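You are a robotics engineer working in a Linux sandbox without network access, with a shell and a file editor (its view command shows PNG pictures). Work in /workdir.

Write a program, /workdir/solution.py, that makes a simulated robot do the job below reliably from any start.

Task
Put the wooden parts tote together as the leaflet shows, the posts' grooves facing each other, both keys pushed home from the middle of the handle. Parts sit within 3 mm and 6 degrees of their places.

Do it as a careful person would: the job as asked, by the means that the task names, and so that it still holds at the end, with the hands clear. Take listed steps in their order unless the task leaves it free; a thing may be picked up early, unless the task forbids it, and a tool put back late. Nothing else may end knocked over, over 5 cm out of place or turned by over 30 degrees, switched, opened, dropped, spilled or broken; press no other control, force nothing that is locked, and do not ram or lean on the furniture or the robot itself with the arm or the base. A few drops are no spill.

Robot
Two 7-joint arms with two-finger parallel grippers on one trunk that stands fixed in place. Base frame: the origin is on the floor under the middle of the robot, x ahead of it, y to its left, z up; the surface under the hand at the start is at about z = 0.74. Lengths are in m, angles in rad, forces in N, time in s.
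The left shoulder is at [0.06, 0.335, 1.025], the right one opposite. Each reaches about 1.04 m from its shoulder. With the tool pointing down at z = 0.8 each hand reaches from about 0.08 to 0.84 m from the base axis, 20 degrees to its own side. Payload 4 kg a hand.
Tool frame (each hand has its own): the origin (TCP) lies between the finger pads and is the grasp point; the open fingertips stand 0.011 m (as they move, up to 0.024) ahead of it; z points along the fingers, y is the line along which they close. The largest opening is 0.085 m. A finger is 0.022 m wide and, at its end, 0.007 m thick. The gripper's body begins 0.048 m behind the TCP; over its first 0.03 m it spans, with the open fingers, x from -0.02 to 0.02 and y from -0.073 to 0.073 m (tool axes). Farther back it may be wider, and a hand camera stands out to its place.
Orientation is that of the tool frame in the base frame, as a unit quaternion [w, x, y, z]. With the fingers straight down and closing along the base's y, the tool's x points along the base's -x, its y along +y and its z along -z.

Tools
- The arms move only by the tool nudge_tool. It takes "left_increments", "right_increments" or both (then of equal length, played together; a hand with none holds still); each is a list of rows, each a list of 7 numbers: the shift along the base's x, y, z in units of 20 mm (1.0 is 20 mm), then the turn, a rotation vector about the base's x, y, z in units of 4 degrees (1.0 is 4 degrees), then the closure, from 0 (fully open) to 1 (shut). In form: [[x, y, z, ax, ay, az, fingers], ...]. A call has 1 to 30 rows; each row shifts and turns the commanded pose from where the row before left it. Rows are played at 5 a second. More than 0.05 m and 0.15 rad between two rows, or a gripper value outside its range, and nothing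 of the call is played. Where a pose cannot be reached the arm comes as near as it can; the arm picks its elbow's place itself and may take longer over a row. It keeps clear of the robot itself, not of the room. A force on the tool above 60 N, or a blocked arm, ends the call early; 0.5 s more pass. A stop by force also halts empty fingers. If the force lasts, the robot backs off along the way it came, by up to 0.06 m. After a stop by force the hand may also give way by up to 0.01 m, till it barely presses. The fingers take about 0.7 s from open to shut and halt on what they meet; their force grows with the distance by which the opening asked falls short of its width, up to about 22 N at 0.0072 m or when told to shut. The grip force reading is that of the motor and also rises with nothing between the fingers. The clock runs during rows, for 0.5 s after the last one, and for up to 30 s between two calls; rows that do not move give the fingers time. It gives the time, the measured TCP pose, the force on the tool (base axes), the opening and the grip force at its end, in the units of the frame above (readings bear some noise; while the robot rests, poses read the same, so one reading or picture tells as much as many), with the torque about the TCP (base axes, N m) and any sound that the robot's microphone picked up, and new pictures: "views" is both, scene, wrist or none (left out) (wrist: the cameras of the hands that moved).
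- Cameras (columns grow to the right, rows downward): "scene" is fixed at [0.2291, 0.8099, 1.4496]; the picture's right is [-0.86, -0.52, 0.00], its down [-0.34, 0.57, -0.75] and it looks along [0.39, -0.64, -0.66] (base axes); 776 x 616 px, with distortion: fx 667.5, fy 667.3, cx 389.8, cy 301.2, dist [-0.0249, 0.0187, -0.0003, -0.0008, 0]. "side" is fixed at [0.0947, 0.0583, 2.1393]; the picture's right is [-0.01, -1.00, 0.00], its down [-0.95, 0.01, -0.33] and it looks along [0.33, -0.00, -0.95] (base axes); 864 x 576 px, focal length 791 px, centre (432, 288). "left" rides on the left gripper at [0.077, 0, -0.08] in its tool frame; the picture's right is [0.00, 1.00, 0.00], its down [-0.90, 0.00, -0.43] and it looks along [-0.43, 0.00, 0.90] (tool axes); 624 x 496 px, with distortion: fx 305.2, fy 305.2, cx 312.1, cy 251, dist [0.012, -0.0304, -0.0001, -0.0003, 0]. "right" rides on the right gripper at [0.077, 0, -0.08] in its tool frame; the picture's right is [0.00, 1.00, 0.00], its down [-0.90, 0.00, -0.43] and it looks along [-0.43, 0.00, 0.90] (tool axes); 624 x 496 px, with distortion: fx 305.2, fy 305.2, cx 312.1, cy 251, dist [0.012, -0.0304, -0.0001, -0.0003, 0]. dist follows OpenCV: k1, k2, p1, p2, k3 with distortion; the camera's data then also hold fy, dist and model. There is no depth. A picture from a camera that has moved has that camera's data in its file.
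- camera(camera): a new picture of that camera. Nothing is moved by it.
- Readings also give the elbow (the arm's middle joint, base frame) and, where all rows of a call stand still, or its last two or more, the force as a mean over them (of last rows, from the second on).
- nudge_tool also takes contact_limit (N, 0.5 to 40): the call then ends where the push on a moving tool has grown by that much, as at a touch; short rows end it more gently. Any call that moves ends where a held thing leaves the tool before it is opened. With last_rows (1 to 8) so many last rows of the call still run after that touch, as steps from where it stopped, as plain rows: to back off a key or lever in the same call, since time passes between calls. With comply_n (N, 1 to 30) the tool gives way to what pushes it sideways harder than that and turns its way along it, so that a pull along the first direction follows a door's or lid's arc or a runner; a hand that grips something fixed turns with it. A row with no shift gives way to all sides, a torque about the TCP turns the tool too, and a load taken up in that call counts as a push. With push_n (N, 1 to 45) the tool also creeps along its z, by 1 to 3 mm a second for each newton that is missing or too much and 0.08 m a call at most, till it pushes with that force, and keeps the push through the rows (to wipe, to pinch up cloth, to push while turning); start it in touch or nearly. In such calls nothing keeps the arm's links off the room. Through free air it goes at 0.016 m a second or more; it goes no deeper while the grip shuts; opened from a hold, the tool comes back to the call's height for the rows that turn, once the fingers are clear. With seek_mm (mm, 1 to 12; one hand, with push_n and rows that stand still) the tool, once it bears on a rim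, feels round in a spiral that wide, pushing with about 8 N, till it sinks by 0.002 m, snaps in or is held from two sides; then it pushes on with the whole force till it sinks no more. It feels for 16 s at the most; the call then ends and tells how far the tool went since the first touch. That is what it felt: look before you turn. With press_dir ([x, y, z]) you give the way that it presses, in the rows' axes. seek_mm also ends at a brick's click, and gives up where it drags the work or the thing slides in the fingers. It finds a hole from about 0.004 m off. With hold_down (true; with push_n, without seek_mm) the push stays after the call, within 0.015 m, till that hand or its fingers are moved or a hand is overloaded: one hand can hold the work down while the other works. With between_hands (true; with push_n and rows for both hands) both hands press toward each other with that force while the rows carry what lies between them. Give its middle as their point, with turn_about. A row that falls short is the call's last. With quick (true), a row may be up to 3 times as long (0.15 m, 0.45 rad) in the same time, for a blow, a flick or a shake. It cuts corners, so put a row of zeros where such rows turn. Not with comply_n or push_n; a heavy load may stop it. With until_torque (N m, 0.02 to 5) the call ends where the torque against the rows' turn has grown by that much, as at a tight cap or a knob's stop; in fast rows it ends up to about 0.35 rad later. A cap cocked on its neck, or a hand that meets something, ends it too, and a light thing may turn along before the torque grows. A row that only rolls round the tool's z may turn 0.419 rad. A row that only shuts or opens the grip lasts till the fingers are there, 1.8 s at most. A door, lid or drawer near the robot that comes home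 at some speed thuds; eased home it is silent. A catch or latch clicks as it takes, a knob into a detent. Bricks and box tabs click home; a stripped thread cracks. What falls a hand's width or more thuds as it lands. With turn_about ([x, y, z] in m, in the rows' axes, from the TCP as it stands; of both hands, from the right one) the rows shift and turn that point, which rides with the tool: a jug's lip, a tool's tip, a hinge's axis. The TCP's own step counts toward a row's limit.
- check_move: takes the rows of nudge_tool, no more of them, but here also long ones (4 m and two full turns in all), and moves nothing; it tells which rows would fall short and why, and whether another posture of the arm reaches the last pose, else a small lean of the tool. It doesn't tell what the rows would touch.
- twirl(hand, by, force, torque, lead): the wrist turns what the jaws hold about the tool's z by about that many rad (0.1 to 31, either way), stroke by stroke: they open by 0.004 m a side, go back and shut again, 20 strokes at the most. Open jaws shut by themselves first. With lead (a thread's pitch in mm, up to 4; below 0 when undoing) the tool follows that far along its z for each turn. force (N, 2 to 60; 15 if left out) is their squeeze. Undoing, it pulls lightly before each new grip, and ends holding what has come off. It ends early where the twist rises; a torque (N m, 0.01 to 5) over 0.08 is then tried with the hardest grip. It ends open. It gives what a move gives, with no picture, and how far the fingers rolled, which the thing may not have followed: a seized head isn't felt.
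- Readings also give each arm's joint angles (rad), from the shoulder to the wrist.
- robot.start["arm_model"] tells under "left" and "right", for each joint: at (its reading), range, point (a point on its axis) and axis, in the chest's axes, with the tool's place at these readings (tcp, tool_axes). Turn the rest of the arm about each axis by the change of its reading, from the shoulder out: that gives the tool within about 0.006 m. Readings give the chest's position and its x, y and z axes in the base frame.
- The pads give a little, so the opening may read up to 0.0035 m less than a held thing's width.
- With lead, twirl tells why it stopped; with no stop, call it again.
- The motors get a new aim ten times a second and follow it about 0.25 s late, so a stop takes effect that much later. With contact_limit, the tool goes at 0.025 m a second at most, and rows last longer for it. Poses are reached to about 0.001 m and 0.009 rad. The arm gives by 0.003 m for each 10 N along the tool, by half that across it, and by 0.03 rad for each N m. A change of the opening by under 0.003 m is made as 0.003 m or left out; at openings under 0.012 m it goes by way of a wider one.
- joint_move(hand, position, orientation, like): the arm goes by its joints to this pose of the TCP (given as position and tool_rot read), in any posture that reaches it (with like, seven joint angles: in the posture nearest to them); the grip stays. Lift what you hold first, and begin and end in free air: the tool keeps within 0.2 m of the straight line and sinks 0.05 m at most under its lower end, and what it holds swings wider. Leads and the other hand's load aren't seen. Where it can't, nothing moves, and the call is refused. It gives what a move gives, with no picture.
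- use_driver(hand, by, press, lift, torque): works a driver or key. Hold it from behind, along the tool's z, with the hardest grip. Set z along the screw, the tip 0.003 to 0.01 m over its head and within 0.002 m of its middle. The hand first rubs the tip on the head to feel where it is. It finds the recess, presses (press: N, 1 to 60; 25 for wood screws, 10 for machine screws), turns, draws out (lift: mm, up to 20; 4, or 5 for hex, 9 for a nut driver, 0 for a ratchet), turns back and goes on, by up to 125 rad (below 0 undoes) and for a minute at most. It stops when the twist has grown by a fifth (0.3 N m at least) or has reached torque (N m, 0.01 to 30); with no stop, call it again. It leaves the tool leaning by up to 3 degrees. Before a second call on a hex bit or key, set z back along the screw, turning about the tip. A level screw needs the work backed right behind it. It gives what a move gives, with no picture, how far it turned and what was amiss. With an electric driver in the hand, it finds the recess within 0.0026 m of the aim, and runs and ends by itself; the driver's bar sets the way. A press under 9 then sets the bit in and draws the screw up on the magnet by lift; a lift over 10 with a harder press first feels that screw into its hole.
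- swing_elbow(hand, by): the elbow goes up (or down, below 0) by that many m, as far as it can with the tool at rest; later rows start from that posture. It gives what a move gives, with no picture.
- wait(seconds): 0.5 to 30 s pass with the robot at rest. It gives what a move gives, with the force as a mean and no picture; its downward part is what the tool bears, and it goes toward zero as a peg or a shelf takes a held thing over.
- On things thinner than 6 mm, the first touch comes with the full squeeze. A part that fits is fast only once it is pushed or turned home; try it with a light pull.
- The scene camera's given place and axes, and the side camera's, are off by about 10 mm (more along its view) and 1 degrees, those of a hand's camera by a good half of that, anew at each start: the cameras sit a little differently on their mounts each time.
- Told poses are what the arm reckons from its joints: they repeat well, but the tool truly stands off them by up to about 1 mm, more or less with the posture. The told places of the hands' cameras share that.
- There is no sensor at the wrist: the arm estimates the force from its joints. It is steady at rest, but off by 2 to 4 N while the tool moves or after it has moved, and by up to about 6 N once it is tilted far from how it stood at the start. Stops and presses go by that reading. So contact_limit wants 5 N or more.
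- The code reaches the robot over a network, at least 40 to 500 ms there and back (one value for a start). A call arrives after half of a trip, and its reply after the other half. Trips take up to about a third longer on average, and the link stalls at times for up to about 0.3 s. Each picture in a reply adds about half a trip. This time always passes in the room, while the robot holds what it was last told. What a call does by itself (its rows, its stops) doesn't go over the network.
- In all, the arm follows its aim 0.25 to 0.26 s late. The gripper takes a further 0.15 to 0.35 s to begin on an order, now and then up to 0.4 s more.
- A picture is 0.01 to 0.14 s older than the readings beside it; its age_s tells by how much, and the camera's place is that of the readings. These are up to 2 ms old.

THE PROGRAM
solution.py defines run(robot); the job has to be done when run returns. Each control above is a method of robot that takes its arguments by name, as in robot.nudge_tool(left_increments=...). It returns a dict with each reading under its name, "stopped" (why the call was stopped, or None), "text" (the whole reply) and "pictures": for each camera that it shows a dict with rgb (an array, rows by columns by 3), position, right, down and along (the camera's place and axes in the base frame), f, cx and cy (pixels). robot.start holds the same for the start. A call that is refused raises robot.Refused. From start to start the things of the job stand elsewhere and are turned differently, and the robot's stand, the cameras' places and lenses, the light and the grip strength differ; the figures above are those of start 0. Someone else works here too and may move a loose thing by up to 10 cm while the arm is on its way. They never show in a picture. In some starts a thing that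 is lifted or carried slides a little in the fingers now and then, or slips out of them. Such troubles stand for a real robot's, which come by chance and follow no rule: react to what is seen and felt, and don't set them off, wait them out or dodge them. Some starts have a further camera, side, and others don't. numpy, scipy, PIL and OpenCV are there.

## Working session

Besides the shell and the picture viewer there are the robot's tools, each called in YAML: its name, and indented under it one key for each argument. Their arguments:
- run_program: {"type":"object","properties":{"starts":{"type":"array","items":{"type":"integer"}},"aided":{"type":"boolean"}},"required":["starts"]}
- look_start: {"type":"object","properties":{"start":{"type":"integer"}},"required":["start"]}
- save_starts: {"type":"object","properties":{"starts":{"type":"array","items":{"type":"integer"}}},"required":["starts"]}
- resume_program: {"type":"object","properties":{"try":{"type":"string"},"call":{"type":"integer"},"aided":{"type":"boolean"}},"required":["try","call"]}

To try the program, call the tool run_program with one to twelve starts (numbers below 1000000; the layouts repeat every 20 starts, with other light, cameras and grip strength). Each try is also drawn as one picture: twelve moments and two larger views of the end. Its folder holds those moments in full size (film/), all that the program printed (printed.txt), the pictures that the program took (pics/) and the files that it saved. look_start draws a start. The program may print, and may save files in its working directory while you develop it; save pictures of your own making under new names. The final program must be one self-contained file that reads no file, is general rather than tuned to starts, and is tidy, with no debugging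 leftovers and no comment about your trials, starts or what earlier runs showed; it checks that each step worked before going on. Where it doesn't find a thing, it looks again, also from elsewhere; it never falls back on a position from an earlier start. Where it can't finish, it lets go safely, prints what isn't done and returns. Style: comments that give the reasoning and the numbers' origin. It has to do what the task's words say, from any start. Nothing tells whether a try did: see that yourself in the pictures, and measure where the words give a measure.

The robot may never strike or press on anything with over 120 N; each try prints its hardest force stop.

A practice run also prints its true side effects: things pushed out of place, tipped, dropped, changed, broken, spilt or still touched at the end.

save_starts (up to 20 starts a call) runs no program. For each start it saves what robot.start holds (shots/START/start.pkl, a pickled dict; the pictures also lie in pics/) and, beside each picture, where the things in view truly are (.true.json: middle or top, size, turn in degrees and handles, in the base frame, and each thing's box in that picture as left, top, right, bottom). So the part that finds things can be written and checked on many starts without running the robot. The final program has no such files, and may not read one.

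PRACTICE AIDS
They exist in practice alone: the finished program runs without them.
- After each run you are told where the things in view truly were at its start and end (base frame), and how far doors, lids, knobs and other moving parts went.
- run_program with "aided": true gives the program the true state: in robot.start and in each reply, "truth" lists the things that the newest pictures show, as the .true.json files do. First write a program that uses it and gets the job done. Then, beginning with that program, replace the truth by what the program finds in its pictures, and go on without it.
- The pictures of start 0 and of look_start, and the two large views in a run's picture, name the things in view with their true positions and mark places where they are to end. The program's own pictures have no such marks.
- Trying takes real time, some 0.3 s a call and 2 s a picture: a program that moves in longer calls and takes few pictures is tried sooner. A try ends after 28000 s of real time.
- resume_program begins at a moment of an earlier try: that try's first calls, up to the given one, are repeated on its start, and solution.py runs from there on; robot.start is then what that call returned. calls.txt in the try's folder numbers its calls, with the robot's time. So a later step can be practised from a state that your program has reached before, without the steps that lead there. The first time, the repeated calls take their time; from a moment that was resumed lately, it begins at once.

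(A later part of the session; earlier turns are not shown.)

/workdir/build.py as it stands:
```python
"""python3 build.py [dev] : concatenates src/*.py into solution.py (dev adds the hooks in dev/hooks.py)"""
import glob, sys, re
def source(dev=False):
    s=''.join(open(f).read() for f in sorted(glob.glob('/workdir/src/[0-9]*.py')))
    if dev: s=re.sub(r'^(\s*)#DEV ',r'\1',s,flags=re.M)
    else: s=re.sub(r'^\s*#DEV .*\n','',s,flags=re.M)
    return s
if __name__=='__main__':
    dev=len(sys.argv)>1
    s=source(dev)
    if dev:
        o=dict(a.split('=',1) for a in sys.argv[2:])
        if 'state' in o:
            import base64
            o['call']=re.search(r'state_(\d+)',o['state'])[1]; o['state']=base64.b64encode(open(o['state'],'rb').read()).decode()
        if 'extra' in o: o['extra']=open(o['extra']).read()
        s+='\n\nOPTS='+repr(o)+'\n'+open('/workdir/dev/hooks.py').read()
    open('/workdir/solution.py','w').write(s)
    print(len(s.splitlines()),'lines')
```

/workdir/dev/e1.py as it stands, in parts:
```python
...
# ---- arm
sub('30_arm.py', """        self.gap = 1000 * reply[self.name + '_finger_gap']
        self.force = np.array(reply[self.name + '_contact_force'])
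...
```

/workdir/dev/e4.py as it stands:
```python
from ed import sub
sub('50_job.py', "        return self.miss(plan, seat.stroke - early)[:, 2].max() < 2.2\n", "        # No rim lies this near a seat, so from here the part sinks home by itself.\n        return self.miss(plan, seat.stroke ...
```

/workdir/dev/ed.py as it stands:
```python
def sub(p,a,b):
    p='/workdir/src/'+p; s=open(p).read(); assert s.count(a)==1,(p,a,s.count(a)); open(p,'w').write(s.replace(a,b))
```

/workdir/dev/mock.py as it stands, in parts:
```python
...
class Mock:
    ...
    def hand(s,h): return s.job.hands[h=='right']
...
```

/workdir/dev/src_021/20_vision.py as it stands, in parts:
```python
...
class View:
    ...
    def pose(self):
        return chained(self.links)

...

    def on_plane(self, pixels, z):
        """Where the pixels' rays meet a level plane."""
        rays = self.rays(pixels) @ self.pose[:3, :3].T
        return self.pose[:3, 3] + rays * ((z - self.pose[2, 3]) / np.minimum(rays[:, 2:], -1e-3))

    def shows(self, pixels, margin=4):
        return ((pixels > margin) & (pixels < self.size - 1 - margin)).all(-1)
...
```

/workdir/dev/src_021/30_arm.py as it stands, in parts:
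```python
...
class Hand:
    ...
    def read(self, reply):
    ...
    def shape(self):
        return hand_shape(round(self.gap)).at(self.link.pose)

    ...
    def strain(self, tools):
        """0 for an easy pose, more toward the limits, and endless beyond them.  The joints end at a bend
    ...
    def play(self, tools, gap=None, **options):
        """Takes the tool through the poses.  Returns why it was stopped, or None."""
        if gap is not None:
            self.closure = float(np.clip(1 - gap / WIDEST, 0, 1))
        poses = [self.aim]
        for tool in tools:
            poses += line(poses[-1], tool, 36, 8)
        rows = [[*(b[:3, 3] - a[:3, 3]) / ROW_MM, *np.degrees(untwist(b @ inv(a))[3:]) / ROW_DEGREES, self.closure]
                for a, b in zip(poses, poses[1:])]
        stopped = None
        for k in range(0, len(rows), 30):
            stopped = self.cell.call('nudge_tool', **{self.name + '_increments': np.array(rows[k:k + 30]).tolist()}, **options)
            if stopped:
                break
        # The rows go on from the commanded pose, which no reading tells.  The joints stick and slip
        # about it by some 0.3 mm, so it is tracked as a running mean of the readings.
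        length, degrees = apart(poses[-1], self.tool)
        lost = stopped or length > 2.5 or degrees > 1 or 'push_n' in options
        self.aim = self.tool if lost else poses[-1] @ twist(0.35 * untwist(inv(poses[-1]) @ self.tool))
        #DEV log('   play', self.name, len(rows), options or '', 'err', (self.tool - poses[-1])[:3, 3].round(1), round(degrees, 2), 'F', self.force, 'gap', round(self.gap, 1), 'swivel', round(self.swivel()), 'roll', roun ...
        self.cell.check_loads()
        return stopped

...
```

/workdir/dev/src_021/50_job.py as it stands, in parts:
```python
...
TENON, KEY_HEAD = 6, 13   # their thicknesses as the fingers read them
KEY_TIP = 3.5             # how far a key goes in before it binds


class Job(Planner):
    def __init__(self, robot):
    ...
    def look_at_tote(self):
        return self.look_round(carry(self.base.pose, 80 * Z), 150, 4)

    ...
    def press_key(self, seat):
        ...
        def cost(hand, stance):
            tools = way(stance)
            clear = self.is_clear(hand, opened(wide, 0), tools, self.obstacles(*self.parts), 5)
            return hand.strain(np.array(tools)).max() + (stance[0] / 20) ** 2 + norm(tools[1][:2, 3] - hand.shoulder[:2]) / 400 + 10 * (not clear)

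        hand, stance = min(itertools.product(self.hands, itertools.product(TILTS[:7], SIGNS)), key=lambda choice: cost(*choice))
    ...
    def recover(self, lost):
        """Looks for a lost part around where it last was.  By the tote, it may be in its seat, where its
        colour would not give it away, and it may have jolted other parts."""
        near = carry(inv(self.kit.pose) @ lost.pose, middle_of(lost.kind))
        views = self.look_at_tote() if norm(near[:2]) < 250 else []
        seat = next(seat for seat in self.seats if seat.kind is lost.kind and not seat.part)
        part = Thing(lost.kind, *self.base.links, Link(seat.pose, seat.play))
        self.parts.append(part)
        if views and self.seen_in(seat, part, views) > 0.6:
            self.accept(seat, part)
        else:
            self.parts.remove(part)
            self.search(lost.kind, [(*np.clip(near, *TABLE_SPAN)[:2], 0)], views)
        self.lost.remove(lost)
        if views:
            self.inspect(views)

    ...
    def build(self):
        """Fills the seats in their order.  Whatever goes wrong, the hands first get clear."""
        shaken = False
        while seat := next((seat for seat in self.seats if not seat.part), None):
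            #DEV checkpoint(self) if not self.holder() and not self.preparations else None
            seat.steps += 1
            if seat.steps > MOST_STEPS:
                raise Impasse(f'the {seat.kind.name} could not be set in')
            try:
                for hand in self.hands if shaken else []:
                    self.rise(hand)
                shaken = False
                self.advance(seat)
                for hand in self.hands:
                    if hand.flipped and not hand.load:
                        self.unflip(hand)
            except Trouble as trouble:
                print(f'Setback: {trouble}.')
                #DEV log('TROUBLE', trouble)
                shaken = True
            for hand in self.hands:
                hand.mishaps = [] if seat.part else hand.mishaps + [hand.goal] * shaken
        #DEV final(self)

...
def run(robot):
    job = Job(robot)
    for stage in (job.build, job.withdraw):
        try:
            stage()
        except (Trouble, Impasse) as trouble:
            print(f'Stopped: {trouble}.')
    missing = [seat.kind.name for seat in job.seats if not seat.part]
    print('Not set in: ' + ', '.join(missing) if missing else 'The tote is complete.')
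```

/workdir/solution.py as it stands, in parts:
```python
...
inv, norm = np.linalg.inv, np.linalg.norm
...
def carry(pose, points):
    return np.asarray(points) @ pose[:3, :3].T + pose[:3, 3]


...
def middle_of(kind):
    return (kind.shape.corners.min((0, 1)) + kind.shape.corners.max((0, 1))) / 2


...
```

View /workdir/v/a.png

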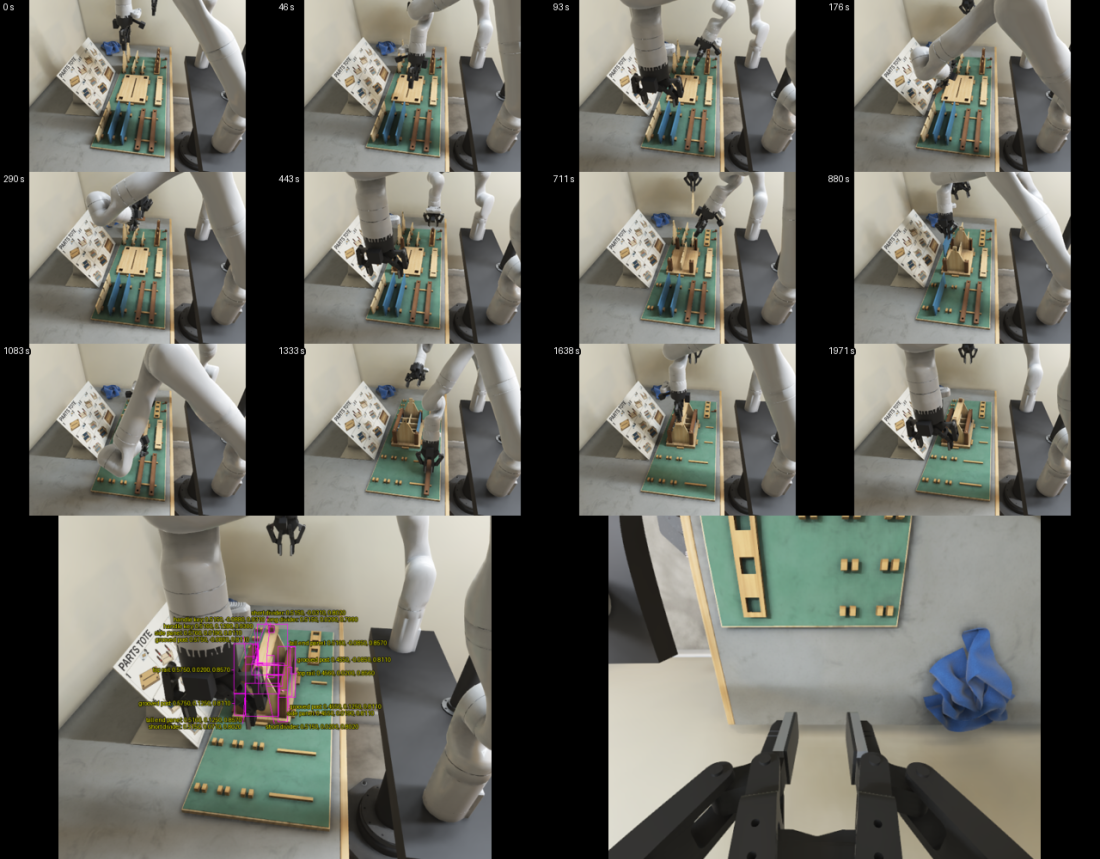

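```bash
cd /workdir/dev; grep -l on_plane *.py | head; python3 - <<'E'
from ed import sub
sub('20_vision.py', '''    def on_plane(self, pixels, z):
        """Where the pixels' rays meet a level plane."""
        rays = self.rays(pixels) @ self.pose[:3, :3].T
        return self.pose[:3, 3] + rays * ((z - self.pose[2, 3]) / np.minimum(rays[:, 2:], -1e-3))

''', '')
sub('30_arm.py', "lost = stopped or length > 2.5 or degrees > 1 or 'push_n' in options", "lost = stopped or length > 2.5 or degrees > 1")
sub('50_job.py', '''        near = carry(inv(self.kit.pose) @ lost.pose, middle_of(lost.kind))
        views = self.look_at_tote() if norm(near[:2]) < 250 else []
        seat = next(seat for seat in self.seats if seat.kind is lost.kind and not seat.part)
''', '''        seat = next((seat for seat in self.seats if seat.kind is lost.kind and not seat.part), None)
        if not seat:
            # All of its kind are in, so something else was taken for it.
            return self.lost.remove(lost)
        near = carry(inv(self.kit.pose) @ lost.pose, middle_of(lost.kind))
        views = self.look_at_tote() if norm(near[:2]) < 250 else []
''')
sub('50_job.py', '''KEY_TIP = 3.5             # how far a key goes in before it binds
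''', '''KEY_TIP = 3.5             # how far a key goes in before it binds
# A picture that shows nothing of use leaves numpy or OpenCV without data; that too only calls for another attempt.
SETBACKS = Trouble, ValueError, cv2.error
''')
sub('50_job.py', '''            except Trouble as trouble:
                print(f'Setback''', '''            except SETBACKS as trouble:
                print(f'Setback''')
sub('50_job.py', '''        except (Trouble, Impasse) as trouble:
            print(f'Stopped: {trouble}.')''', '''        except Exception as reason:     # whatever ends the work, the hands are still to let go and get clear
            print(f'Stopped: {reason}.')''')
sub('50_job.py', '''            return hand.strain(np.array(tools)).max() + (stance[0] / 20) ** 2 + norm(tools[1][:2, 3] - hand.shoulder[:2]) / 400 + 10 * (not clear)
''', '''            distance = norm(tools[1][:2, 3] - hand.shoulder[:2])
            return hand.strain(np.array(tools)).max() + (stance[0] / 20) ** 2 + distance / 400 + 10 * (not clear)
''')
E
cd ..; python3 build.py; python3 -c "
s=open('solution.py').read(); print(max(map(len,s.splitlines())))"; cat dev/x.sh; sed -n 1,61p dev/hooks.py | cut -c1-170
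```

```text
sol.py
2484 lines
139
#!/bin/bash
# mock on all distinct kit places
cd /workdir/dev
(python3 mock.py ${1:-0} 0 1 2 4 5 8 > /tmp/m1.txt 2>&1 &  python3 mock.py ${1:-0} 9 10 12 13 18 7 17 > /tmp/m2.txt 2>&1; wait)
grep -h "^start\|TROUBLE\|Error\|views" /tmp/m1.txt /tmp/m2.txt | cut -c1-200
# ---- development hooks (never in the final file)
import pickle as _pk, io as _io, time as _time, traceback as _tb, base64 as _b64, zlib as _zl
_LOG = open('log.txt', 'w'); _FITS = open('fits.pkl', 'wb'); _N = [0, 0.0, None]; _KEEP = [0]
np.set_printoptions(suppress=True, linewidth=200, legacy='1.25')
def log(*a, level=1):
    print(f'{_N[0]:4d} {_N[1]:6.1f}', *a, file=_LOG, flush=True)
class _P(_pk.Pickler):
    def persistent_id(self, o):
        if isinstance(o, _Robot): return ('robot',)
        if isinstance(o, dict) and 'rgb' in o and 'serial' in o: return ('pic', o['serial'], {k: v for k, v in o.items() if k != 'rgb'}, o['rgb'].shape)
        if isinstance(o, np.ndarray) and o.ndim >= 2 and o.shape[0] > 400 and o.shape[1] > 400 and not (_KEEP[0] and o.ndim == 2): return ('none',)
        if id(o) in _IDS: return ('g', _IDS[id(o)])
_IDS = {id(v): k for k, v in globals().items() if k[0] != '_' and (isinstance(v, (Kind, Shape)) or isinstance(v, type) and v.__module__ == Link.__module__)}
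def _dump(o):
    f = _io.BytesIO(); _P(f).dump(o); return _zl.compress(f.getvalue(), 1)
def record_fit(views, things, reaches, only):
    _pk.dump((_N[0], _dump((views, things, reaches, only))), _FITS); _FITS.flush()
def truth(tag=''):
    for t in (_N[2] or {}).get('truth', []): log('TRUTH', tag, {k: v for k, v in t.items() if k not in ('box', 'boxes')})
def final(job):
    checkpoint(job); views = job.look_at_tote(); truth('end')
    for seat in job.seats[5:]: job.seen_in(seat, seat.part, views)
def checkpoint(job):
    _KEEP[0] = 1; open(f'state_{_N[0]}.pkl', 'wb').write(_dump(job)); _KEEP[0] = 0
class _Robot:
    def __init__(s, r):
        s.r = r; s.Refused = r.Refused; s.start = r.start
        for c, p in s.start.get('pictures', {}).items(): p['serial'] = f'000_{c}'
    def __getattr__(s, name):
        def f(**k):
            _N[0] += 1
            r = getattr(s.r, name)(**k); _N[1] = r.get('time_s', _N[1]); _N[2] = r
            for c, p in r.get('pictures', {}).items(): p['serial'] = f'{_N[0]:03d}_{c}'
            if r.get('sound') or 'sound' in r.get('text', '') or 'heard' in r.get('text', ''): log('SOUND', [l for l in r['text'].splitlines() if 'sound' in l or 'heard' 
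            if r.get('stopped') and 'contact_limit' not in k: log('TEXT', r['text'][:400])
            return r
        return f
class _U(_pk.Unpickler):
    def persistent_load(self, p):
        if p[0] == 'robot': return self.robot
        if p[0] == 'pic': return dict(p[2], rgb=np.zeros(p[3], np.uint8))
        if p[0] == 'g': return globals()[p[1]]
_Job = Job
def Job(robot):
    if 'state' not in OPTS: return _Job(robot)
    u = _U(_io.BytesIO(_zl.decompress(_b64.b64decode(OPTS['state'])))); u.robot = robot
    _N[0] = int(OPTS['call']); job = u.load()
    return job
_IDS[id(_Job)] = '_Job'
_run = run
def run(robot):
    t = _time.time()
    try:
        if 'extra' in OPTS: exec(OPTS['extra'], globals())
        _run(_Robot(robot))
    except Exception:
        log(_tb.format_exc()); print(_tb.format_exc()[-800:])
    log('END real', round(_time.time() - t), 'cpu', round(_time.process_time()))
```

```bash
cd /workdir; python3 build.py; grep -c -E "#DEV|OPTS|pickle|open\(" solution.py; python3 -c "
import importlib.util as u; s=u.spec_from_file_location('s','solution.py'); m=u.module_from_spec(s); s.loader.exec_module(m); print(m.run)"; rm -rf dev/src_022 __pycache__; cp -r src dev/src_022; cp solution.py dev/clean_022.py; md5sum solution.py; tail -45 solution.py
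```

```text
2484 lines
0
<function run at 0x7fd0ecea6d40>
81ba2abf1d0ead6019a419db99341af2  solution.py
            (self.press_key if seat.kind is KEY else self.straighten)(seat)
        elif parts:
            self.fetch(seat, parts)
        elif not (self.search(seat.kind, SWEEP) or self.search(seat.kind, np.add(SWEEP, (60, 90, 0)))):
            raise Impasse(f'no {seat.kind.name} was found on the table')

    def build(self):
        """Fills the seats in their order.  Whatever goes wrong, the hands first get clear."""
        shaken = False
        while seat := next((seat for seat in self.seats if not seat.part), None):
            seat.steps += 1
            if seat.steps > MOST_STEPS:
                raise Impasse(f'the {seat.kind.name} could not be set in')
            try:
                for hand in self.hands if shaken else []:
                    self.rise(hand)
                shaken = False
                self.advance(seat)
                for hand in self.hands:
                    if hand.flipped and not hand.load:
                        self.unflip(hand)
            except SETBACKS as trouble:
                print(f'Setback: {trouble}.')
                shaken = True
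            for hand in self.hands:
                hand.mishaps = [] if seat.part else hand.mishaps + [hand.goal] * shaken

    def withdraw(self):
        for hand in self.hands:
            self.rise(hand)
        if self.holder():
            self.put_by(self.holder())
        for hand in sorted(self.hands, key=lambda hand: -hand.tool[2, 3]):
            self.travel(hand, self.parking(hand))


def run(robot):
    job = Job(robot)
    for stage in (job.build, job.withdraw):
        try:
            stage()
        except Exception as reason:     # whatever ends the work, the hands are still to let go and get clear
            print(f'Stopped: {reason}.')
    missing = [seat.kind.name for seat in job.seats if not seat.part]
    print('Not set in: ' + ', '.join(missing) if missing else 'The tote is complete.')
```

run_program:
  starts: [104,105,106,107,108,109,110,111,112,113,115,119]

```text
start 104: the program ran to its end; ended at 1575 s after 959 calls; force stops 0; side effects: none; picture: runs/022_start104/film.png
truly, at the start (base frame, m): grooved post middle [0.335, -0.22, 0.807], turned -90.0 degrees; grooved post middle [0.335, -0.28, 0.807], turned 0.0 degrees; grooved post middle [0.335, -0.34, 0.807], turned -90.0 degrees; grooved post middle [0.335, -0.4, 0.807], turned 180.0 degrees; long divider middle [0.565, 0.255, 0.787], turned -90.0 degrees; tall end panel middle [0.565, -0.235, 0.839], turned -90.0 degrees; side panel middle [0.51, 0.255, 0.793], turned -90.0 degrees; top rail middle [0.385, 0.255, 0.766], turned -90.0 degrees; handle key middle [0.436, -0.345, 0.762], turned 0.0 degrees; tall end panel middle [0.565, -0.375, 0.839], turned -90.0 degrees; side panel middle [0.455, 0.255, 0.793], turned -90.0 degrees; top rail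 middle [0.325, 0.255, 0.766], turned -90.0 degrees; handle key middle [0.429, -0.408, 0.762], turned 29.0 degrees; short divider middle [0.5, -0.235, 0.784], turned -90.0 degrees; short divider middle [0.5, -0.375, 0.784], turned -90.0 degrees; short divider middle [0.435, -0.235, 0.784], turned -90.0 degrees
truly, at the end (base frame, m): grooved post middle [0.525, 0.075, 0.811], turned -180.0 degrees; grooved post middle [0.405, -0.135, 0.811], turned 0.0 degrees; grooved post middle [0.405, 0.075, 0.811], turned -90.0 degrees; grooved post middle [0.525, -0.135, 0.811], turned 90.0 degrees; long divider middle [0.465, -0.03, 0.799], turned 90.0 degrees; tall end panel middle [0.465, -0.135, 0.857], turned -180.0 degrees; side panel middle [0.405, -0.031, 0.811], turned 90.0 degrees; top rail middle [0.525, -0.03, 0.856], turned 90.0 degrees; handle key middle [0.465, -0.138, 0.93], turned -90.0 degrees; tall end panel middle [0.464, 0.075, 0.857], turned -180.0 degrees; side panel middle [0.525, -0.03, 0.811], turned 90.0 degrees; top rail middle [0.405, -0.03, 0.856], turned -90.0 degrees; handle key middle [0.464, 0.078, 0.93], turned 90.0 degrees; short divider middle [0.465, -0.031, 0.802], turned 0.0 degrees; short divider middle [0.465, -0.081, 0.802], turned 180.0 degrees; short divider middle [0.465, 0.02, 0.802], turned 0.0 degrees
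The tote is complete.

start 105: the program ran to its end; ended at 1524 s after 1080 calls; force stops 0; side effects: none; picture: runs/022_start105/film.png
truly, at the start (base frame, m): grooved post middle [0.435, -0.17, 0.807], turned -90.0 degrees; grooved post middle [0.435, -0.23, 0.807], turned 0.0 degrees; grooved post middle [0.435, -0.29, 0.807], turned -90.0 degrees; grooved post middle [0.435, -0.35, 0.807], turned -180.0 degrees; long divider middle [0.665, 0.305, 0.787], turned -90.0 degrees; tall end panel middle [0.665, -0.185, 0.839], turned -90.0 degrees; side panel middle [0.61, 0.305, 0.793], turned -90.0 degrees; top rail middle [0.485, 0.305, 0.766], turned -90.0 degrees; handle key middle [0.536, -0.295, 0.762], turned 0.0 degrees; tall end panel middle [0.665, -0.325, 0.839], turned -90.0 degrees; side panel middle [0.555, 0.305, 0.793], turned -90.0 degrees; top rail middle [0.425, 0.305, 0.766], turned -90.0 degrees; handle key middle [0.434, -0.412, 0.748], turned -94.0 degrees; short divider middle [0.6, -0.185, 0.784], turned -90.0 degrees; short divider middle [0.6, -0.325, 0.784], turned -90.0 degrees; short divider middle [0.535, -0.185, 0.784], turned -90.0 degrees
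truly, at the end (base frame, m): grooved post middle [0.505, -0.085, 0.811], turned 0.0 degrees; grooved post middle [0.506, 0.126, 0.811], turned -90.0 degrees; grooved post middle [0.625, -0.085, 0.811], turned 90.0 degrees; grooved post middle [0.626, 0.126, 0.811], turned 180.0 degrees; long divider middle [0.565, 0.02, 0.799], turned 90.0 degrees; tall end panel middle [0.565, -0.085, 0.857], turned 180.0 degrees; side panel middle [0.505, 0.02, 0.811], turned 90.0 degrees; top rail middle [0.626, 0.021, 0.856], turned 90.0 degrees; handle key middle [0.565, -0.088, 0.931], turned -90.0 degrees; tall end panel middle [0.566, 0.126, 0.857], turned 180.0 degrees; side panel middle [0.625, 0.02, 0.811], turned -90.0 degrees; top rail middle [0.506, 0.02, 0.856], turned -90.0 degrees; handle key middle [0.566, 0.128, 0.931], turned 90.0 degrees; short divider middle [0.565, 0.02, 0.802], turned 0.0 degrees; short divider middle [0.565, -0.03, 0.802], turned -1.0 degrees; short divider middle [0.566, 0.072, 0.802], turned 180.0 degrees
The tote is complete.

start 106: the program ran to its end; ended at 2278 s after 1454 calls; force stops 0; side effects: none; picture: runs/022_start106/film.png
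truly, at the start (base frame, m): grooved post middle [0.485, -0.07, 0.807], turned -90.0 degrees; grooved post middle [0.485, -0.13, 0.807], turned 0.0 degrees; grooved post middle [0.485, -0.19, 0.807], turned -90.0 degrees; grooved post middle [0.485, -0.25, 0.807], turned -180.0 degrees; long divider middle [0.715, 0.405, 0.787], turned -90.0 degrees; tall end panel middle [0.715, -0.085, 0.839], turned -90.0 degrees; side panel middle [0.66, 0.405, 0.793], turned -90.0 degrees; top rail middle [0.535, 0.405, 0.766], turned -90.0 degrees; handle key middle [0.559, -0.174, 0.762], turned -131.0 degrees; tall end panel middle [0.715, -0.225, 0.839], turned -90.0 degrees; side panel middle [0.605, 0.405, 0.793], turned -90.0 degrees; top rail middle [0.475, 0.405, 0.766], turned -90.0 degrees; handle key middle [0.561, -0.291, 0.762], turned -45.0 degrees; short divider middle [0.65, -0.085, 0.784], turned -90.0 degrees; short divider middle [0.65, -0.225, 0.784], turned -90.0 degrees; short divider middle [0.585, -0.085, 0.784], turned -90.0 degrees
truly, at the end (base frame, m): grooved post middle [0.675, 0.226, 0.811], turned 180.0 degrees; grooved post middle [0.674, 0.015, 0.811], turned 90.0 degrees; grooved post middle [0.555, 0.226, 0.811], turned -90.0 degrees; grooved post middle [0.554, 0.015, 0.811], turned 0.0 degrees; long divider middle [0.615, 0.121, 0.799], turned -90.0 degrees; tall end panel middle [0.614, 0.226, 0.857], turned 180.0 degrees; side panel middle [0.555, 0.121, 0.811], turned -90.0 degrees; top rail middle [0.555, 0.121, 0.856], turned -90.0 degrees; handle key middle [0.614, 0.013, 0.931], turned -90.0 degrees; tall end panel middle [0.614, 0.015, 0.857], turned 180.0 degrees; side panel middle [0.675, 0.12, 0.811], turned 90.0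 degrees; top rail middle [0.675, 0.12, 0.856], turned -90.0 degrees; handle key middle [0.614, 0.228, 0.931], turned 90.0 degrees; short divider middle [0.615, 0.121, 0.802], turned 180.0 degrees; short divider middle [0.615, 0.07, 0.802], turned -180.0 degrees; short divider middle [0.615, 0.172, 0.802], turned 180.0 degrees
Setback: the post would not go in.
Setback: the post would not go in.
Setback: the post's grooves face another way.
Setback: the post slipped out of the fingers.
Setback: the short divider slipped out of the fingers.
The tote is complete.

start 107: the program ran to its end; ended at 1605 s after 1032 calls; force stops 0; side effects: none; picture: runs/022_start107/film.png
truly, at the start (base frame, m): grooved post middle [0.335, -0.22, 0.807], turned -90.0 degrees; grooved post middle [0.335, -0.28, 0.807], turned 0.0 degrees; grooved post middle [0.335, -0.34, 0.807], turned -90.0 degrees; grooved post middle [0.335, -0.4, 0.807], turned 180.0 degrees; long divider middle [0.565, 0.255, 0.787], turned -90.0 degrees; tall end panel middle [0.565, -0.235, 0.839], turned -90.0 degrees; side panel middle [0.51, 0.255, 0.793], turned -90.0 degrees; top rail middle [0.385, 0.255, 0.766], turned -90.0 degrees; handle key middle [0.436, -0.345, 0.762], turned 0.0 degrees; tall end panel middle [0.565, -0.375, 0.839], turned -90.0 degrees; side panel middle [0.455, 0.255, 0.793], turned -90.0 degrees; top rail middle [0.325, 0.255, 0.766], turned -90.0 degrees; handle key middle [0.352, -0.491, 0.748], turned 23.0 degrees; short divider middle [0.5, -0.235, 0.784], turned -90.0 degrees; short divider middle [0.5, -0.375, 0.784], turned -90.0 degrees; short divider middle [0.435, -0.235, 0.784], turned -90.0 degrees
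truly, at the end (base frame, m): grooved post middle [0.525, 0.075, 0.811], turned -180.0 degrees; grooved post middle [0.405, -0.135, 0.811], turned 0.0 degrees; grooved post middle [0.405, 0.075, 0.811], turned -90.0 degrees; grooved post middle [0.525, -0.135, 0.811], turned 90.0 degrees; long divider middle [0.465, -0.03, 0.799], turned 90.0 degrees; tall end panel middle [0.464, -0.135, 0.857], turned -180.0 degrees; side panel middle [0.405, -0.03, 0.811], turned 90.0 degrees; top rail middle [0.525, -0.03, 0.856], turned 90.0 degrees; handle key middle [0.466, 0.078, 0.931], turned 90.0 degrees; tall end panel middle [0.466, 0.075, 0.857], turned 180.0 degrees; side panel middle [0.525, -0.03, 0.811], turned 90.0 degrees; top rail middle [0.405, -0.03, 0.856], turned -90.0 degrees; handle key middle [0.464, -0.138, 0.93], turned -90.0 degrees; short divider middle [0.465, -0.031, 0.802], turned 0.0 degrees; short divider middle [0.465, -0.082, 0.802], turned 180.0 degrees; short divider middle [0.466, 0.021, 0.802], turned 0.0 degrees
The tote is complete.

start 108: the program ran to its end; ended at 1982 s after 1172 calls; force stops 0; side effects: none; picture: runs/022_start108/film.png
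truly, at the start (base frame, m): grooved post middle [0.535, -0.17, 0.807], turned -90.0 degrees; grooved post middle [0.535, -0.23, 0.807], turned 0.0 degrees; grooved post middle [0.535, -0.29, 0.807], turned -90.0 degrees; grooved post middle [0.535, -0.35, 0.807], turned -180.0 degrees; long divider middle [0.765, 0.305, 0.787], turned -90.0 degrees; tall end panel middle [0.765, -0.185, 0.839], turned -90.0 degrees; side panel middle [0.71, 0.305, 0.793], turned -90.0 degrees; top rail middle [0.585, 0.305, 0.766], turned -90.0 degrees; handle key middle [0.636, -0.295, 0.762], turned 0.0 degrees; tall end panel middle [0.765, -0.325, 0.839], turned -90.0 degrees; side panel middle [0.655, 0.305, 0.793], turned -90.0 degrees; top rail middle [0.525, 0.305, 0.766], turned -90.0 degrees; handle key middle [0.494, -0.4, 0.757], turned 139.0 degrees; short divider middle [0.7, -0.185, 0.784], turned -90.0 degrees; short divider middle [0.7, -0.325, 0.784], turned -90.0 degrees; short divider middle [0.635, -0.185, 0.784], turned -90.0 degrees
truly, at the end (base frame, m): grooved post middle [0.606, -0.085, 0.811], turned 0.0 degrees; grooved post middle [0.605, 0.126, 0.811], turned -90.0 degrees; grooved post middle [0.725, 0.126, 0.811], turned -180.0 degrees; grooved post middle [0.726, -0.085, 0.811], turned 90.0 degrees; long divider middle [0.666, 0.02, 0.799], turned -90.0 degrees; tall end panel middle [0.665, 0.126, 0.857], turned -180.0 degrees; side panel middle [0.606, 0.02, 0.811], turned 90.0 degrees; top rail middle [0.605, 0.02, 0.856], turned 90.0 degrees; handle key middle [0.665, 0.128, 0.931], turned 90.0 degrees; tall end panel middle [0.666, -0.085, 0.857], turned 0.0 degrees; side panel middle [0.726, 0.02, 0.811], turned -90.0 degrees;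 top rail middle [0.725, 0.02, 0.856], turned -90.0 degrees; handle key middle [0.666, -0.087, 0.931], turned -90.0 degrees; short divider middle [0.666, 0.021, 0.802], turned -180.0 degrees; short divider middle [0.666, -0.03, 0.802], turned 0.0 degrees; short divider middle [0.666, 0.072, 0.802], turned 179.0 degrees
Setback: the short divider slipped out of the fingers.
The tote is complete.

start 109: the program ran to its end; ended at 1523 s after 1055 calls; force stops 0; side effects: none; picture: runs/022_start109/film.png
truly, at the start (base frame, m): grooved post middle [0.385, -0.17, 0.807], turned -90.0 degrees; grooved post middle [0.385, -0.23, 0.807], turned 0.0 degrees; grooved post middle [0.385, -0.29, 0.807], turned -90.0 degrees; grooved post middle [0.385, -0.35, 0.807], turned -180.0 degrees; long divider middle [0.615, 0.305, 0.787], turned -90.0 degrees; tall end panel middle [0.615, -0.185, 0.839], turned -90.0 degrees; side panel middle [0.56, 0.305, 0.793], turned -90.0 degrees; top rail middle [0.435, 0.305, 0.766], turned -90.0 degrees; handle key middle [0.486, -0.295, 0.762], turned 0.0 degrees; tall end panel middle [0.615, -0.325, 0.839], turned -90.0 degrees; side panel middle [0.505, 0.305, 0.793], turned -90.0 degrees; top rail middle [0.375, 0.305, 0.766], turned -90.0 degrees; handle key middle [0.486, -0.355, 0.762], turned 0.0 degrees; short divider middle [0.55, -0.185, 0.784], turned -90.0 degrees; short divider middle [0.55, -0.325, 0.784], turned -90.0 degrees; short divider middle [0.485, -0.185, 0.784], turned -90.0 degrees
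truly, at the end (base frame, m): grooved post middle [0.455, -0.085, 0.811], turned 0.0 degrees; grooved post middle [0.455, 0.125, 0.811], turned -90.0 degrees; grooved post middle [0.575, 0.125, 0.811], turned -180.0 degrees; grooved post middle [0.576, -0.085, 0.811], turned 90.0 degrees; long divider middle [0.516, 0.02, 0.799], turned 90.0 degrees; tall end panel middle [0.516, -0.085, 0.857], turned -180.0 degrees; side panel middle [0.456, 0.02, 0.811], turned 90.0 degrees; top rail middle [0.576, 0.02, 0.856], turned -90.0 degrees; handle key middle [0.516, -0.088, 0.93], turned -90.0 degrees; tall end panel middle [0.515, 0.125, 0.857], turned -180.0 degrees; side panel middle [0.576, 0.02, 0.811], turned 90.0 degrees; top rail middle [0.456, 0.019, 0.857], turned -90.0 degrees; handle key middle [0.515, 0.128, 0.931], turned 90.0 degrees; short divider middle [0.516, 0.02, 0.802], turned 0.0 degrees; short divider middle [0.516, -0.031, 0.802], turned 180.0 degrees; short divider middle [0.516, 0.071, 0.802], turned -180.0 degrees
The tote is complete.

start 110: the program ran to its end; ended at 2293 s after 1314 calls; force stops 0; side effects: none; picture: runs/022_start110/film.png
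truly, at the start (base frame, m): grooved post middle [0.485, -0.22, 0.807], turned -90.0 degrees; grooved post middle [0.485, -0.28, 0.807], turned 0.0 degrees; grooved post middle [0.485, -0.34, 0.807], turned -90.0 degrees; grooved post middle [0.485, -0.4, 0.807], turned -180.0 degrees; long divider middle [0.715, 0.255, 0.787], turned -90.0 degrees; tall end panel middle [0.715, -0.235, 0.839], turned -90.0 degrees; side panel middle [0.66, 0.255, 0.793], turned -90.0 degrees; top rail middle [0.535, 0.255, 0.766], turned -90.0 degrees; handle key middle [0.586, -0.345, 0.762], turned 0.0 degrees; tall end panel middle [0.715, -0.375, 0.839], turned -90.0 degrees; side panel middle [0.605, 0.255, 0.793], turned -90.0 degrees; top rail middle [0.475, 0.255, 0.766], turned -90.0 degrees; handle key middle [0.452, -0.462, 0.748], turned 121.0 degrees; short divider middle [0.65, -0.235, 0.784], turned -90.0 degrees; short divider middle [0.65, -0.375, 0.784], turned -90.0 degrees; short divider middle [0.585, -0.235, 0.784], turned -90.0 degrees
truly, at the end (base frame, m): grooved post middle [0.555, -0.135, 0.811], turned 0.0 degrees; grooved post middle [0.675, -0.135, 0.811], turned 90.0 degrees; grooved post middle [0.675, 0.075, 0.811], turned -180.0 degrees; grooved post middle [0.555, 0.075, 0.811], turned -90.0 degrees; long divider middle [0.615, -0.03, 0.799], turned 90.0 degrees; tall end panel middle [0.615, 0.075, 0.857], turned -180.0 degrees; side panel middle [0.555, -0.03, 0.811], turned 90.0 degrees; top rail middle [0.556, -0.03, 0.857], turned 90.0 degrees; handle key middle [0.615, 0.078, 0.931], turned 90.0 degrees; tall end panel middle [0.615, -0.135, 0.857], turned -180.0 degrees; side panel middle [0.676, -0.03, 0.811], turned -90.0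 degrees; top rail middle [0.675, -0.03, 0.856], turned 90.0 degrees; handle key middle [0.615, -0.138, 0.93], turned -90.0 degrees; short divider middle [0.616, -0.031, 0.802], turned 0.0 degrees; short divider middle [0.616, -0.081, 0.802], turned 0.0 degrees; short divider middle [0.615, 0.021, 0.802], turned 0.0 degrees
Setback: the post slipped out of the fingers.
Setback: the post slipped out of the fingers.
Setback: the short divider slipped out of the fingers.
Setback: the key is not in the fingers as it was.
Setback: the key is not in the fingers as it was.
The tote is complete.

start 111: the program ran to its end; ended at 1517 s after 1118 calls; force stops 0; side effects: none; picture: runs/022_start111/film.png
truly, at the start (base frame, m): grooved post middle [0.435, -0.22, 0.807], turned -90.0 degrees; grooved post middle [0.435, -0.28, 0.807], turned 0.0 degrees; grooved post middle [0.435, -0.34, 0.807], turned -90.0 degrees; grooved post middle [0.435, -0.4, 0.807], turned -180.0 degrees; long divider middle [0.665, 0.255, 0.787], turned -90.0 degrees; tall end panel middle [0.665, -0.235, 0.839], turned -90.0 degrees; side panel middle [0.61, 0.255, 0.793], turned -90.0 degrees; top rail middle [0.485, 0.255, 0.766], turned -90.0 degrees; handle key middle [0.498, -0.331, 0.762], turned 56.0 degrees; tall end panel middle [0.665, -0.375, 0.839], turned -90.0 degrees; side panel middle [0.555, 0.255, 0.793], turned -90.0 degrees; top rail middle [0.425, 0.255, 0.766], turned -90.0 degrees; handle key middle [0.488, -0.448, 0.748], turned 4.0 degrees; short divider middle [0.6, -0.235, 0.784], turned -90.0 degrees; short divider middle [0.6, -0.375, 0.784], turned -90.0 degrees; short divider middle [0.535, -0.235, 0.784], turned -90.0 degrees
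truly, at the end (base frame, m): grooved post middle [0.506, -0.135, 0.811], turned 0.0 degrees; grooved post middle [0.626, -0.135, 0.811], turned 90.0 degrees; grooved post middle [0.625, 0.075, 0.811], turned -180.0 degrees; grooved post middle [0.505, 0.075, 0.811], turned -89.0 degrees; long divider middle [0.566, -0.03, 0.799], turned -90.0 degrees; tall end panel middle [0.566, -0.135, 0.857], turned 0.0 degrees; side panel middle [0.506, -0.031, 0.811], turned 90.0 degrees; top rail middle [0.485, 0.256, 0.766], turned -90.0 degrees; handle key middle [0.499, -0.331, 0.762], turned 56.0 degrees; tall end panel middle [0.565, 0.076, 0.857], turned 0.0 degrees; side panel middle [0.626, -0.03, 0.811], turned 90.0 degrees; top rail middle [0.626, -0.03, 0.856], turned 90.0 degrees; handle key middle [0.488, -0.448, 0.748], turned 4.0 degrees; short divider middle [0.566, -0.031, 0.802], turned 0.0 degrees; short divider middle [0.566, 0.021, 0.802], turned 0.0 degrees; short divider middle [0.566, -0.081, 0.802], turned 0.0 degrees
Setback: the long divider is not where it was.
Setback: the long divider is not where it was.
Setback: the right hand fell short.
Setback: the right hand fell short.
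Setback: the right hand fell short.
Setback: the right hand fell short.
Setback: the right hand fell short.
Setback: the right hand fell short.
Setback: the right hand fell short.
Setback: the right hand fell short.
Setback: the right hand fell short.
Setback: stopped in row 4 (right hand): the arm was blocked (upper arm on something outside); the commanded pose is now the measured one.
Setback: the right hand fell short.
Setback: the right hand fell short.
Setback: stopped in row 3 (right hand): the arm was blocked; the commanded pose is now the measured one.
Setback: the right hand fell short.
Setback: the right hand fell short.
Setback: the right hand fell short.
Setback: the right hand fell short.
Setback: the right hand fell short.
Setback: the right hand fell short.
Setback: the right hand fell short.
Setback: the right hand fell short.
Setback: the right hand fell short.
Setback: the right hand fell short.
Setback: the right hand fell short.
Setback: the right hand fell short.
Setback: the right hand fell short.
Setback: the right hand fell short.
Setback: the right hand fell short.
Setback: the right hand fell short.
Setback: the right hand fell short.
Setback: the right hand fell short.
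Setback: the right hand fell short.
Setback: the right hand fell short.
Setback: the right hand fell short.
Setback: the right hand fell short.
Setback: the right hand fell short.
Setback: the right hand fell short.
Stopped: the top rail could not be set in.
Stopped: the right hand fell short.
Not set in: top rail, handle, key, key

start 112: the program ran to its end; ended at 1572 s after 1126 calls; force stops 0; side effects: none; picture: runs/022_start112/film.png
truly, at the start (base frame, m): grooved post middle [0.435, -0.12, 0.807], turned -90.0 degrees; grooved post middle [0.435, -0.18, 0.807], turned 0.0 degrees; grooved post middle [0.435, -0.24, 0.807], turned -90.0 degrees; grooved post middle [0.435, -0.3, 0.807], turned -180.0 degrees; long divider middle [0.665, 0.355, 0.787], turned -90.0 degrees; tall end panel middle [0.665, -0.135, 0.839], turned -90.0 degrees; side panel middle [0.61, 0.355, 0.793], turned -90.0 degrees; top rail middle [0.485, 0.355, 0.766], turned -90.0 degrees; handle key middle [0.536, -0.245, 0.762], turned 0.0 degrees; tall end panel middle [0.665, -0.275, 0.839], turned -90.0 degrees; side panel middle [0.555, 0.355, 0.793], turned -90.0 degrees; top rail middle [0.425, 0.355, 0.766], turned -90.0 degrees; handle key middle [0.536, -0.305, 0.762], turned 0.0 degrees; short divider middle [0.6, -0.135, 0.784], turned -90.0 degrees; short divider middle [0.6, -0.275, 0.784], turned -90.0 degrees; short divider middle [0.535, -0.135, 0.784], turned -90.0 degrees
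truly, at the end (base frame, m): grooved post middle [0.505, -0.035, 0.811], turned 0.0 degrees; grooved post middle [0.505, 0.176, 0.811], turned -90.0 degrees; grooved post middle [0.625, 0.176, 0.811], turned -180.0 degrees; grooved post middle [0.625, -0.035, 0.811], turned 90.0 degrees; long divider middle [0.565, 0.07, 0.799], turned -90.0 degrees; tall end panel middle [0.565, -0.035, 0.857], turned -180.0 degrees; side panel middle [0.505, 0.07, 0.811], turned 90.0 degrees; top rail middle [0.625, 0.07, 0.856], turned -90.0 degrees; handle key middle [0.566, 0.178, 0.93], turned 90.0 degrees; tall end panel middle [0.566, 0.176, 0.857], turned 0.0 degrees; side panel middle [0.625, 0.07, 0.811], turned -90.0 degrees; top rail middle [0.506, 0.07, 0.857], turned -90.0 degrees; handle key middle [0.565, -0.038, 0.93], turned -90.0 degrees; short divider middle [0.566, 0.07, 0.802], turned 0.0 degrees; short divider middle [0.565, 0.019, 0.802], turned 0.0 degrees; short divider middle [0.565, 0.121, 0.802], turned -180.0 degrees
Setback: the post slipped out of the fingers.
Setback: stopped in row 4 (right hand): the held thing left the tool; the commanded pose is now the measured one.
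Setback: the short divider has slid too far in the fingers.
The tote is complete.

start 113: the program ran to its end; ended at 1807 s after 1029 calls; force stops 0; side effects: none; picture: runs/022_start113/film.png
truly, at the start (base frame, m): grooved post middle [0.335, -0.17, 0.807], turned -90.0 degrees; grooved post middle [0.335, -0.23, 0.807], turned 0.0 degrees; grooved post middle [0.335, -0.29, 0.807], turned -90.0 degrees; grooved post middle [0.335, -0.35, 0.807], turned -180.0 degrees; long divider middle [0.565, 0.305, 0.787], turned -90.0 degrees; tall end panel middle [0.565, -0.185, 0.839], turned -90.0 degrees; side panel middle [0.51, 0.305, 0.793], turned -90.0 degrees; top rail middle [0.385, 0.305, 0.766], turned -90.0 degrees; handle key middle [0.415, -0.284, 0.762], turned 161.0 degrees; tall end panel middle [0.565, -0.325, 0.839], turned -90.0 degrees; side panel middle [0.455, 0.305, 0.793], turned -90.0 degrees; top rail middle [0.325, 0.305, 0.766], turned -90.0 degrees; handle key middle [0.377, -0.416, 0.748], turned -41.0 degrees; short divider middle [0.5, -0.185, 0.784], turned -90.0 degrees; short divider middle [0.5, -0.325, 0.784], turned -90.0 degrees; short divider middle [0.435, -0.185, 0.784], turned -90.0 degrees
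truly, at the end (base frame, m): grooved post middle [0.405, 0.125, 0.811], turned -90.0 degrees; grooved post middle [0.525, 0.126, 0.811], turned -180.0 degrees; grooved post middle [0.405, -0.085, 0.811], turned 0.0 degrees; grooved post middle [0.525, -0.085, 0.811], turned 90.0 degrees; long divider middle [0.465, 0.02, 0.799], turned 90.0 degrees; tall end panel middle [0.465, -0.084, 0.857], turned 180.0 degrees; side panel middle [0.405, 0.02, 0.811], turned 90.0 degrees; top rail middle [0.525, 0.02, 0.856], turned -90.0 degrees; handle key middle [0.465, -0.087, 0.931], turned -90.0 degrees; tall end panel middle [0.465, 0.126, 0.857], turned -180.0 degrees; side panel middle [0.525, 0.02, 0.811], turned 90.0 degrees; top rail middle [0.406, 0.02, 0.856], turned -90.0 degrees; handle key middle [0.465, 0.129, 0.931], turned 90.0 degrees; short divider middle [0.465, 0.021, 0.802], turned 0.0 degrees; short divider middle [0.465, 0.072, 0.802], turned 0.0 degrees; short divider middle [0.465, -0.03, 0.802], turned 0.0 degrees
The tote is complete.

start 115: the program ran to its end; ended at 1549 s after 1030 calls; force stops 0; side effects: none; picture: runs/022_start115/film.png
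truly, at the start (base frame, m): grooved post middle [0.535, -0.17, 0.807], turned -90.0 degrees; grooved post middle [0.535, -0.23, 0.807], turned 0.0 degrees; grooved post middle [0.535, -0.29, 0.807], turned -90.0 degrees; grooved post middle [0.535, -0.35, 0.807], turned -180.0 degrees; long divider middle [0.765, 0.305, 0.787], turned -90.0 degrees; tall end panel middle [0.765, -0.185, 0.839], turned -90.0 degrees; side panel middle [0.71, 0.305, 0.793], turned -90.0 degrees; top rail middle [0.585, 0.305, 0.766], turned -90.0 degrees; handle key middle [0.645, -0.32, 0.762], turned -92.0 degrees; tall end panel middle [0.765, -0.325, 0.839], turned -90.0 degrees; side panel middle [0.655, 0.305, 0.793], turned -90.0 degrees; top rail middle [0.525, 0.305, 0.766], turned -90.0 degrees; handle key middle [0.567, -0.437, 0.748], turned 33.0 degrees; short divider middle [0.7, -0.185, 0.784], turned -90.0 degrees; short divider middle [0.7, -0.325, 0.784], turned -90.0 degrees; short divider middle [0.635, -0.185, 0.784], turned -90.0 degrees
truly, at the end (base frame, m): grooved post middle [0.605, -0.085, 0.811], turned 0.0 degrees; grooved post middle [0.605, 0.125, 0.811], turned -90.0 degrees; grooved post middle [0.725, 0.126, 0.811], turned -180.0 degrees; grooved post middle [0.725, -0.085, 0.811], turned 90.0 degrees; long divider middle [0.665, 0.02, 0.799], turned -90.0 degrees; tall end panel middle [0.665, 0.125, 0.857], turned -180.0 degrees; side panel middle [0.605, 0.02, 0.811], turned 90.0 degrees; top rail middle [0.606, 0.02, 0.856], turned 90.0 degrees; handle key middle [0.665, -0.088, 0.931], turned -90.0 degrees; tall end panel middle [0.665, -0.085, 0.857], turned 0.0 degrees; side panel middle [0.726, 0.02, 0.811], turned -90.0 degrees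; top rail middle [0.725, 0.02, 0.856], turned -90.0 degrees; handle key middle [0.665, 0.128, 0.931], turned 90.0 degrees; short divider middle [0.666, 0.02, 0.802], turned -180.0 degrees; short divider middle [0.665, -0.031, 0.802], turned 0.0 degrees; short divider middle [0.666, 0.071, 0.802], turned 180.0 degrees
The tote is complete.

start 119: the program ran to its end; ended at 1667 s after 1133 calls; force stops 1, the hardest at 60 N; side effects: none; picture: runs/022_start119/film.png
truly, at the start (base frame, m): grooved post middle [0.385, -0.12, 0.807], turned -90.0 degrees; grooved post middle [0.385, -0.18, 0.807], turned 0.0 degrees; grooved post middle [0.385, -0.24, 0.807], turned -90.0 degrees; grooved post middle [0.385, -0.3, 0.807], turned -180.0 degrees; long divider middle [0.615, 0.355, 0.787], turned -90.0 degrees; tall end panel middle [0.615, -0.135, 0.839], turned -90.0 degrees; side panel middle [0.56, 0.355, 0.793], turned -90.0 degrees; top rail middle [0.435, 0.355, 0.766], turned -90.0 degrees; handle key middle [0.341, -0.234, 0.762], turned 145.0 degrees; tall end panel middle [0.615, -0.275, 0.839], turned -90.0 degrees; side panel middle [0.505, 0.355, 0.793], turned -90.0 degrees; top rail middle [0.375, 0.355, 0.766], turned -90.0 degrees; handle key middle [0.395, -0.347, 0.753], turned 28.0 degrees; short divider middle [0.55, -0.135, 0.784], turned -90.0 degrees; short divider middle [0.55, -0.275, 0.784], turned -90.0 degrees; short divider middle [0.485, -0.135, 0.784], turned -90.0 degrees
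truly, at the end (base frame, m): grooved post middle [0.455, -0.035, 0.811], turned 0.0 degrees; grooved post middle [0.455, 0.175, 0.811], turned -90.0 degrees; grooved post middle [0.575, 0.175, 0.811], turned -180.0 degrees; grooved post middle [0.575, -0.035, 0.811], turned 90.0 degrees; long divider middle [0.515, 0.07, 0.799], turned 90.0 degrees; tall end panel middle [0.514, 0.175, 0.857], turned 0.0 degrees; side panel middle [0.455, 0.07, 0.811], turned 90.0 degrees; top rail middle [0.576, 0.07, 0.856], turned -90.0 degrees; handle key middle [0.515, -0.038, 0.931], turned -90.0 degrees; tall end panel middle [0.515, -0.035, 0.857], turned -180.0 degrees; side panel middle [0.575, 0.07, 0.811], turned -90.0 degrees; top rail middle [0.455, 0.07, 0.856], turned 90.0 degrees; handle key middle [0.514, 0.178, 0.931], turned 90.0 degrees; short divider middle [0.515, 0.07, 0.802], turned 0.0 degrees; short divider middle [0.515, 0.019, 0.802], turned 0.0 degrees; short divider middle [0.515, 0.121, 0.802], turned 180.0 degrees
Setback: the fingers missed the key.
The tote is complete.
```

```bash
cd /workdir; ls runs/022_start111 ; wc runs/022_start111/calls.txt; sed -n 1,5p runs/022_start111/calls.txt | cut -c1-400; ls runs/022_start111/pics | tail -30 | tr '\n' ' '; grep -n -i -E "block|force" runs/022_start111/calls.txt runs/022_start119/calls.txt | cut -c1-250 | head
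```

```text
calls.txt
film
film.png
pics
printed.txt
solution.py
 1118  4472 25534 runs/022_start111/calls.txt
1 2.0 s swing_elbow
2 3.5 s nudge_tool
3 4.7 s nudge_tool
4 5.9 s nudge_tool
5 7.1 s nudge_tool
907_left.json 907_left.png 910_right.json 910_right.png 911_left.json 911_left.png 919_left.json 919_left.png 954_left.json 954_left.png 955_right.json 955_right.png 957_left.json 957_left.png 958_right.json 958_right.png 961_left.json 961_left.png 962_right.json 962_right.png 965_left.json 965_left.png 966_right.json 966_right.png 969_left.json 969_left.png 970_right.json 970_right.png 981_left.json 981_left.png 
```

```bash
cd /workdir; python3 - <<'E'
import cv2
im=cv2.imread('runs/022_start111/film.png')
s=1100/im.shape[1]
cv2.imwrite('v/a.png',cv2.resize(im,None,fx=s,fy=s,interpolation=cv2.INTER_AREA))
E
```

```text
(no output)
```

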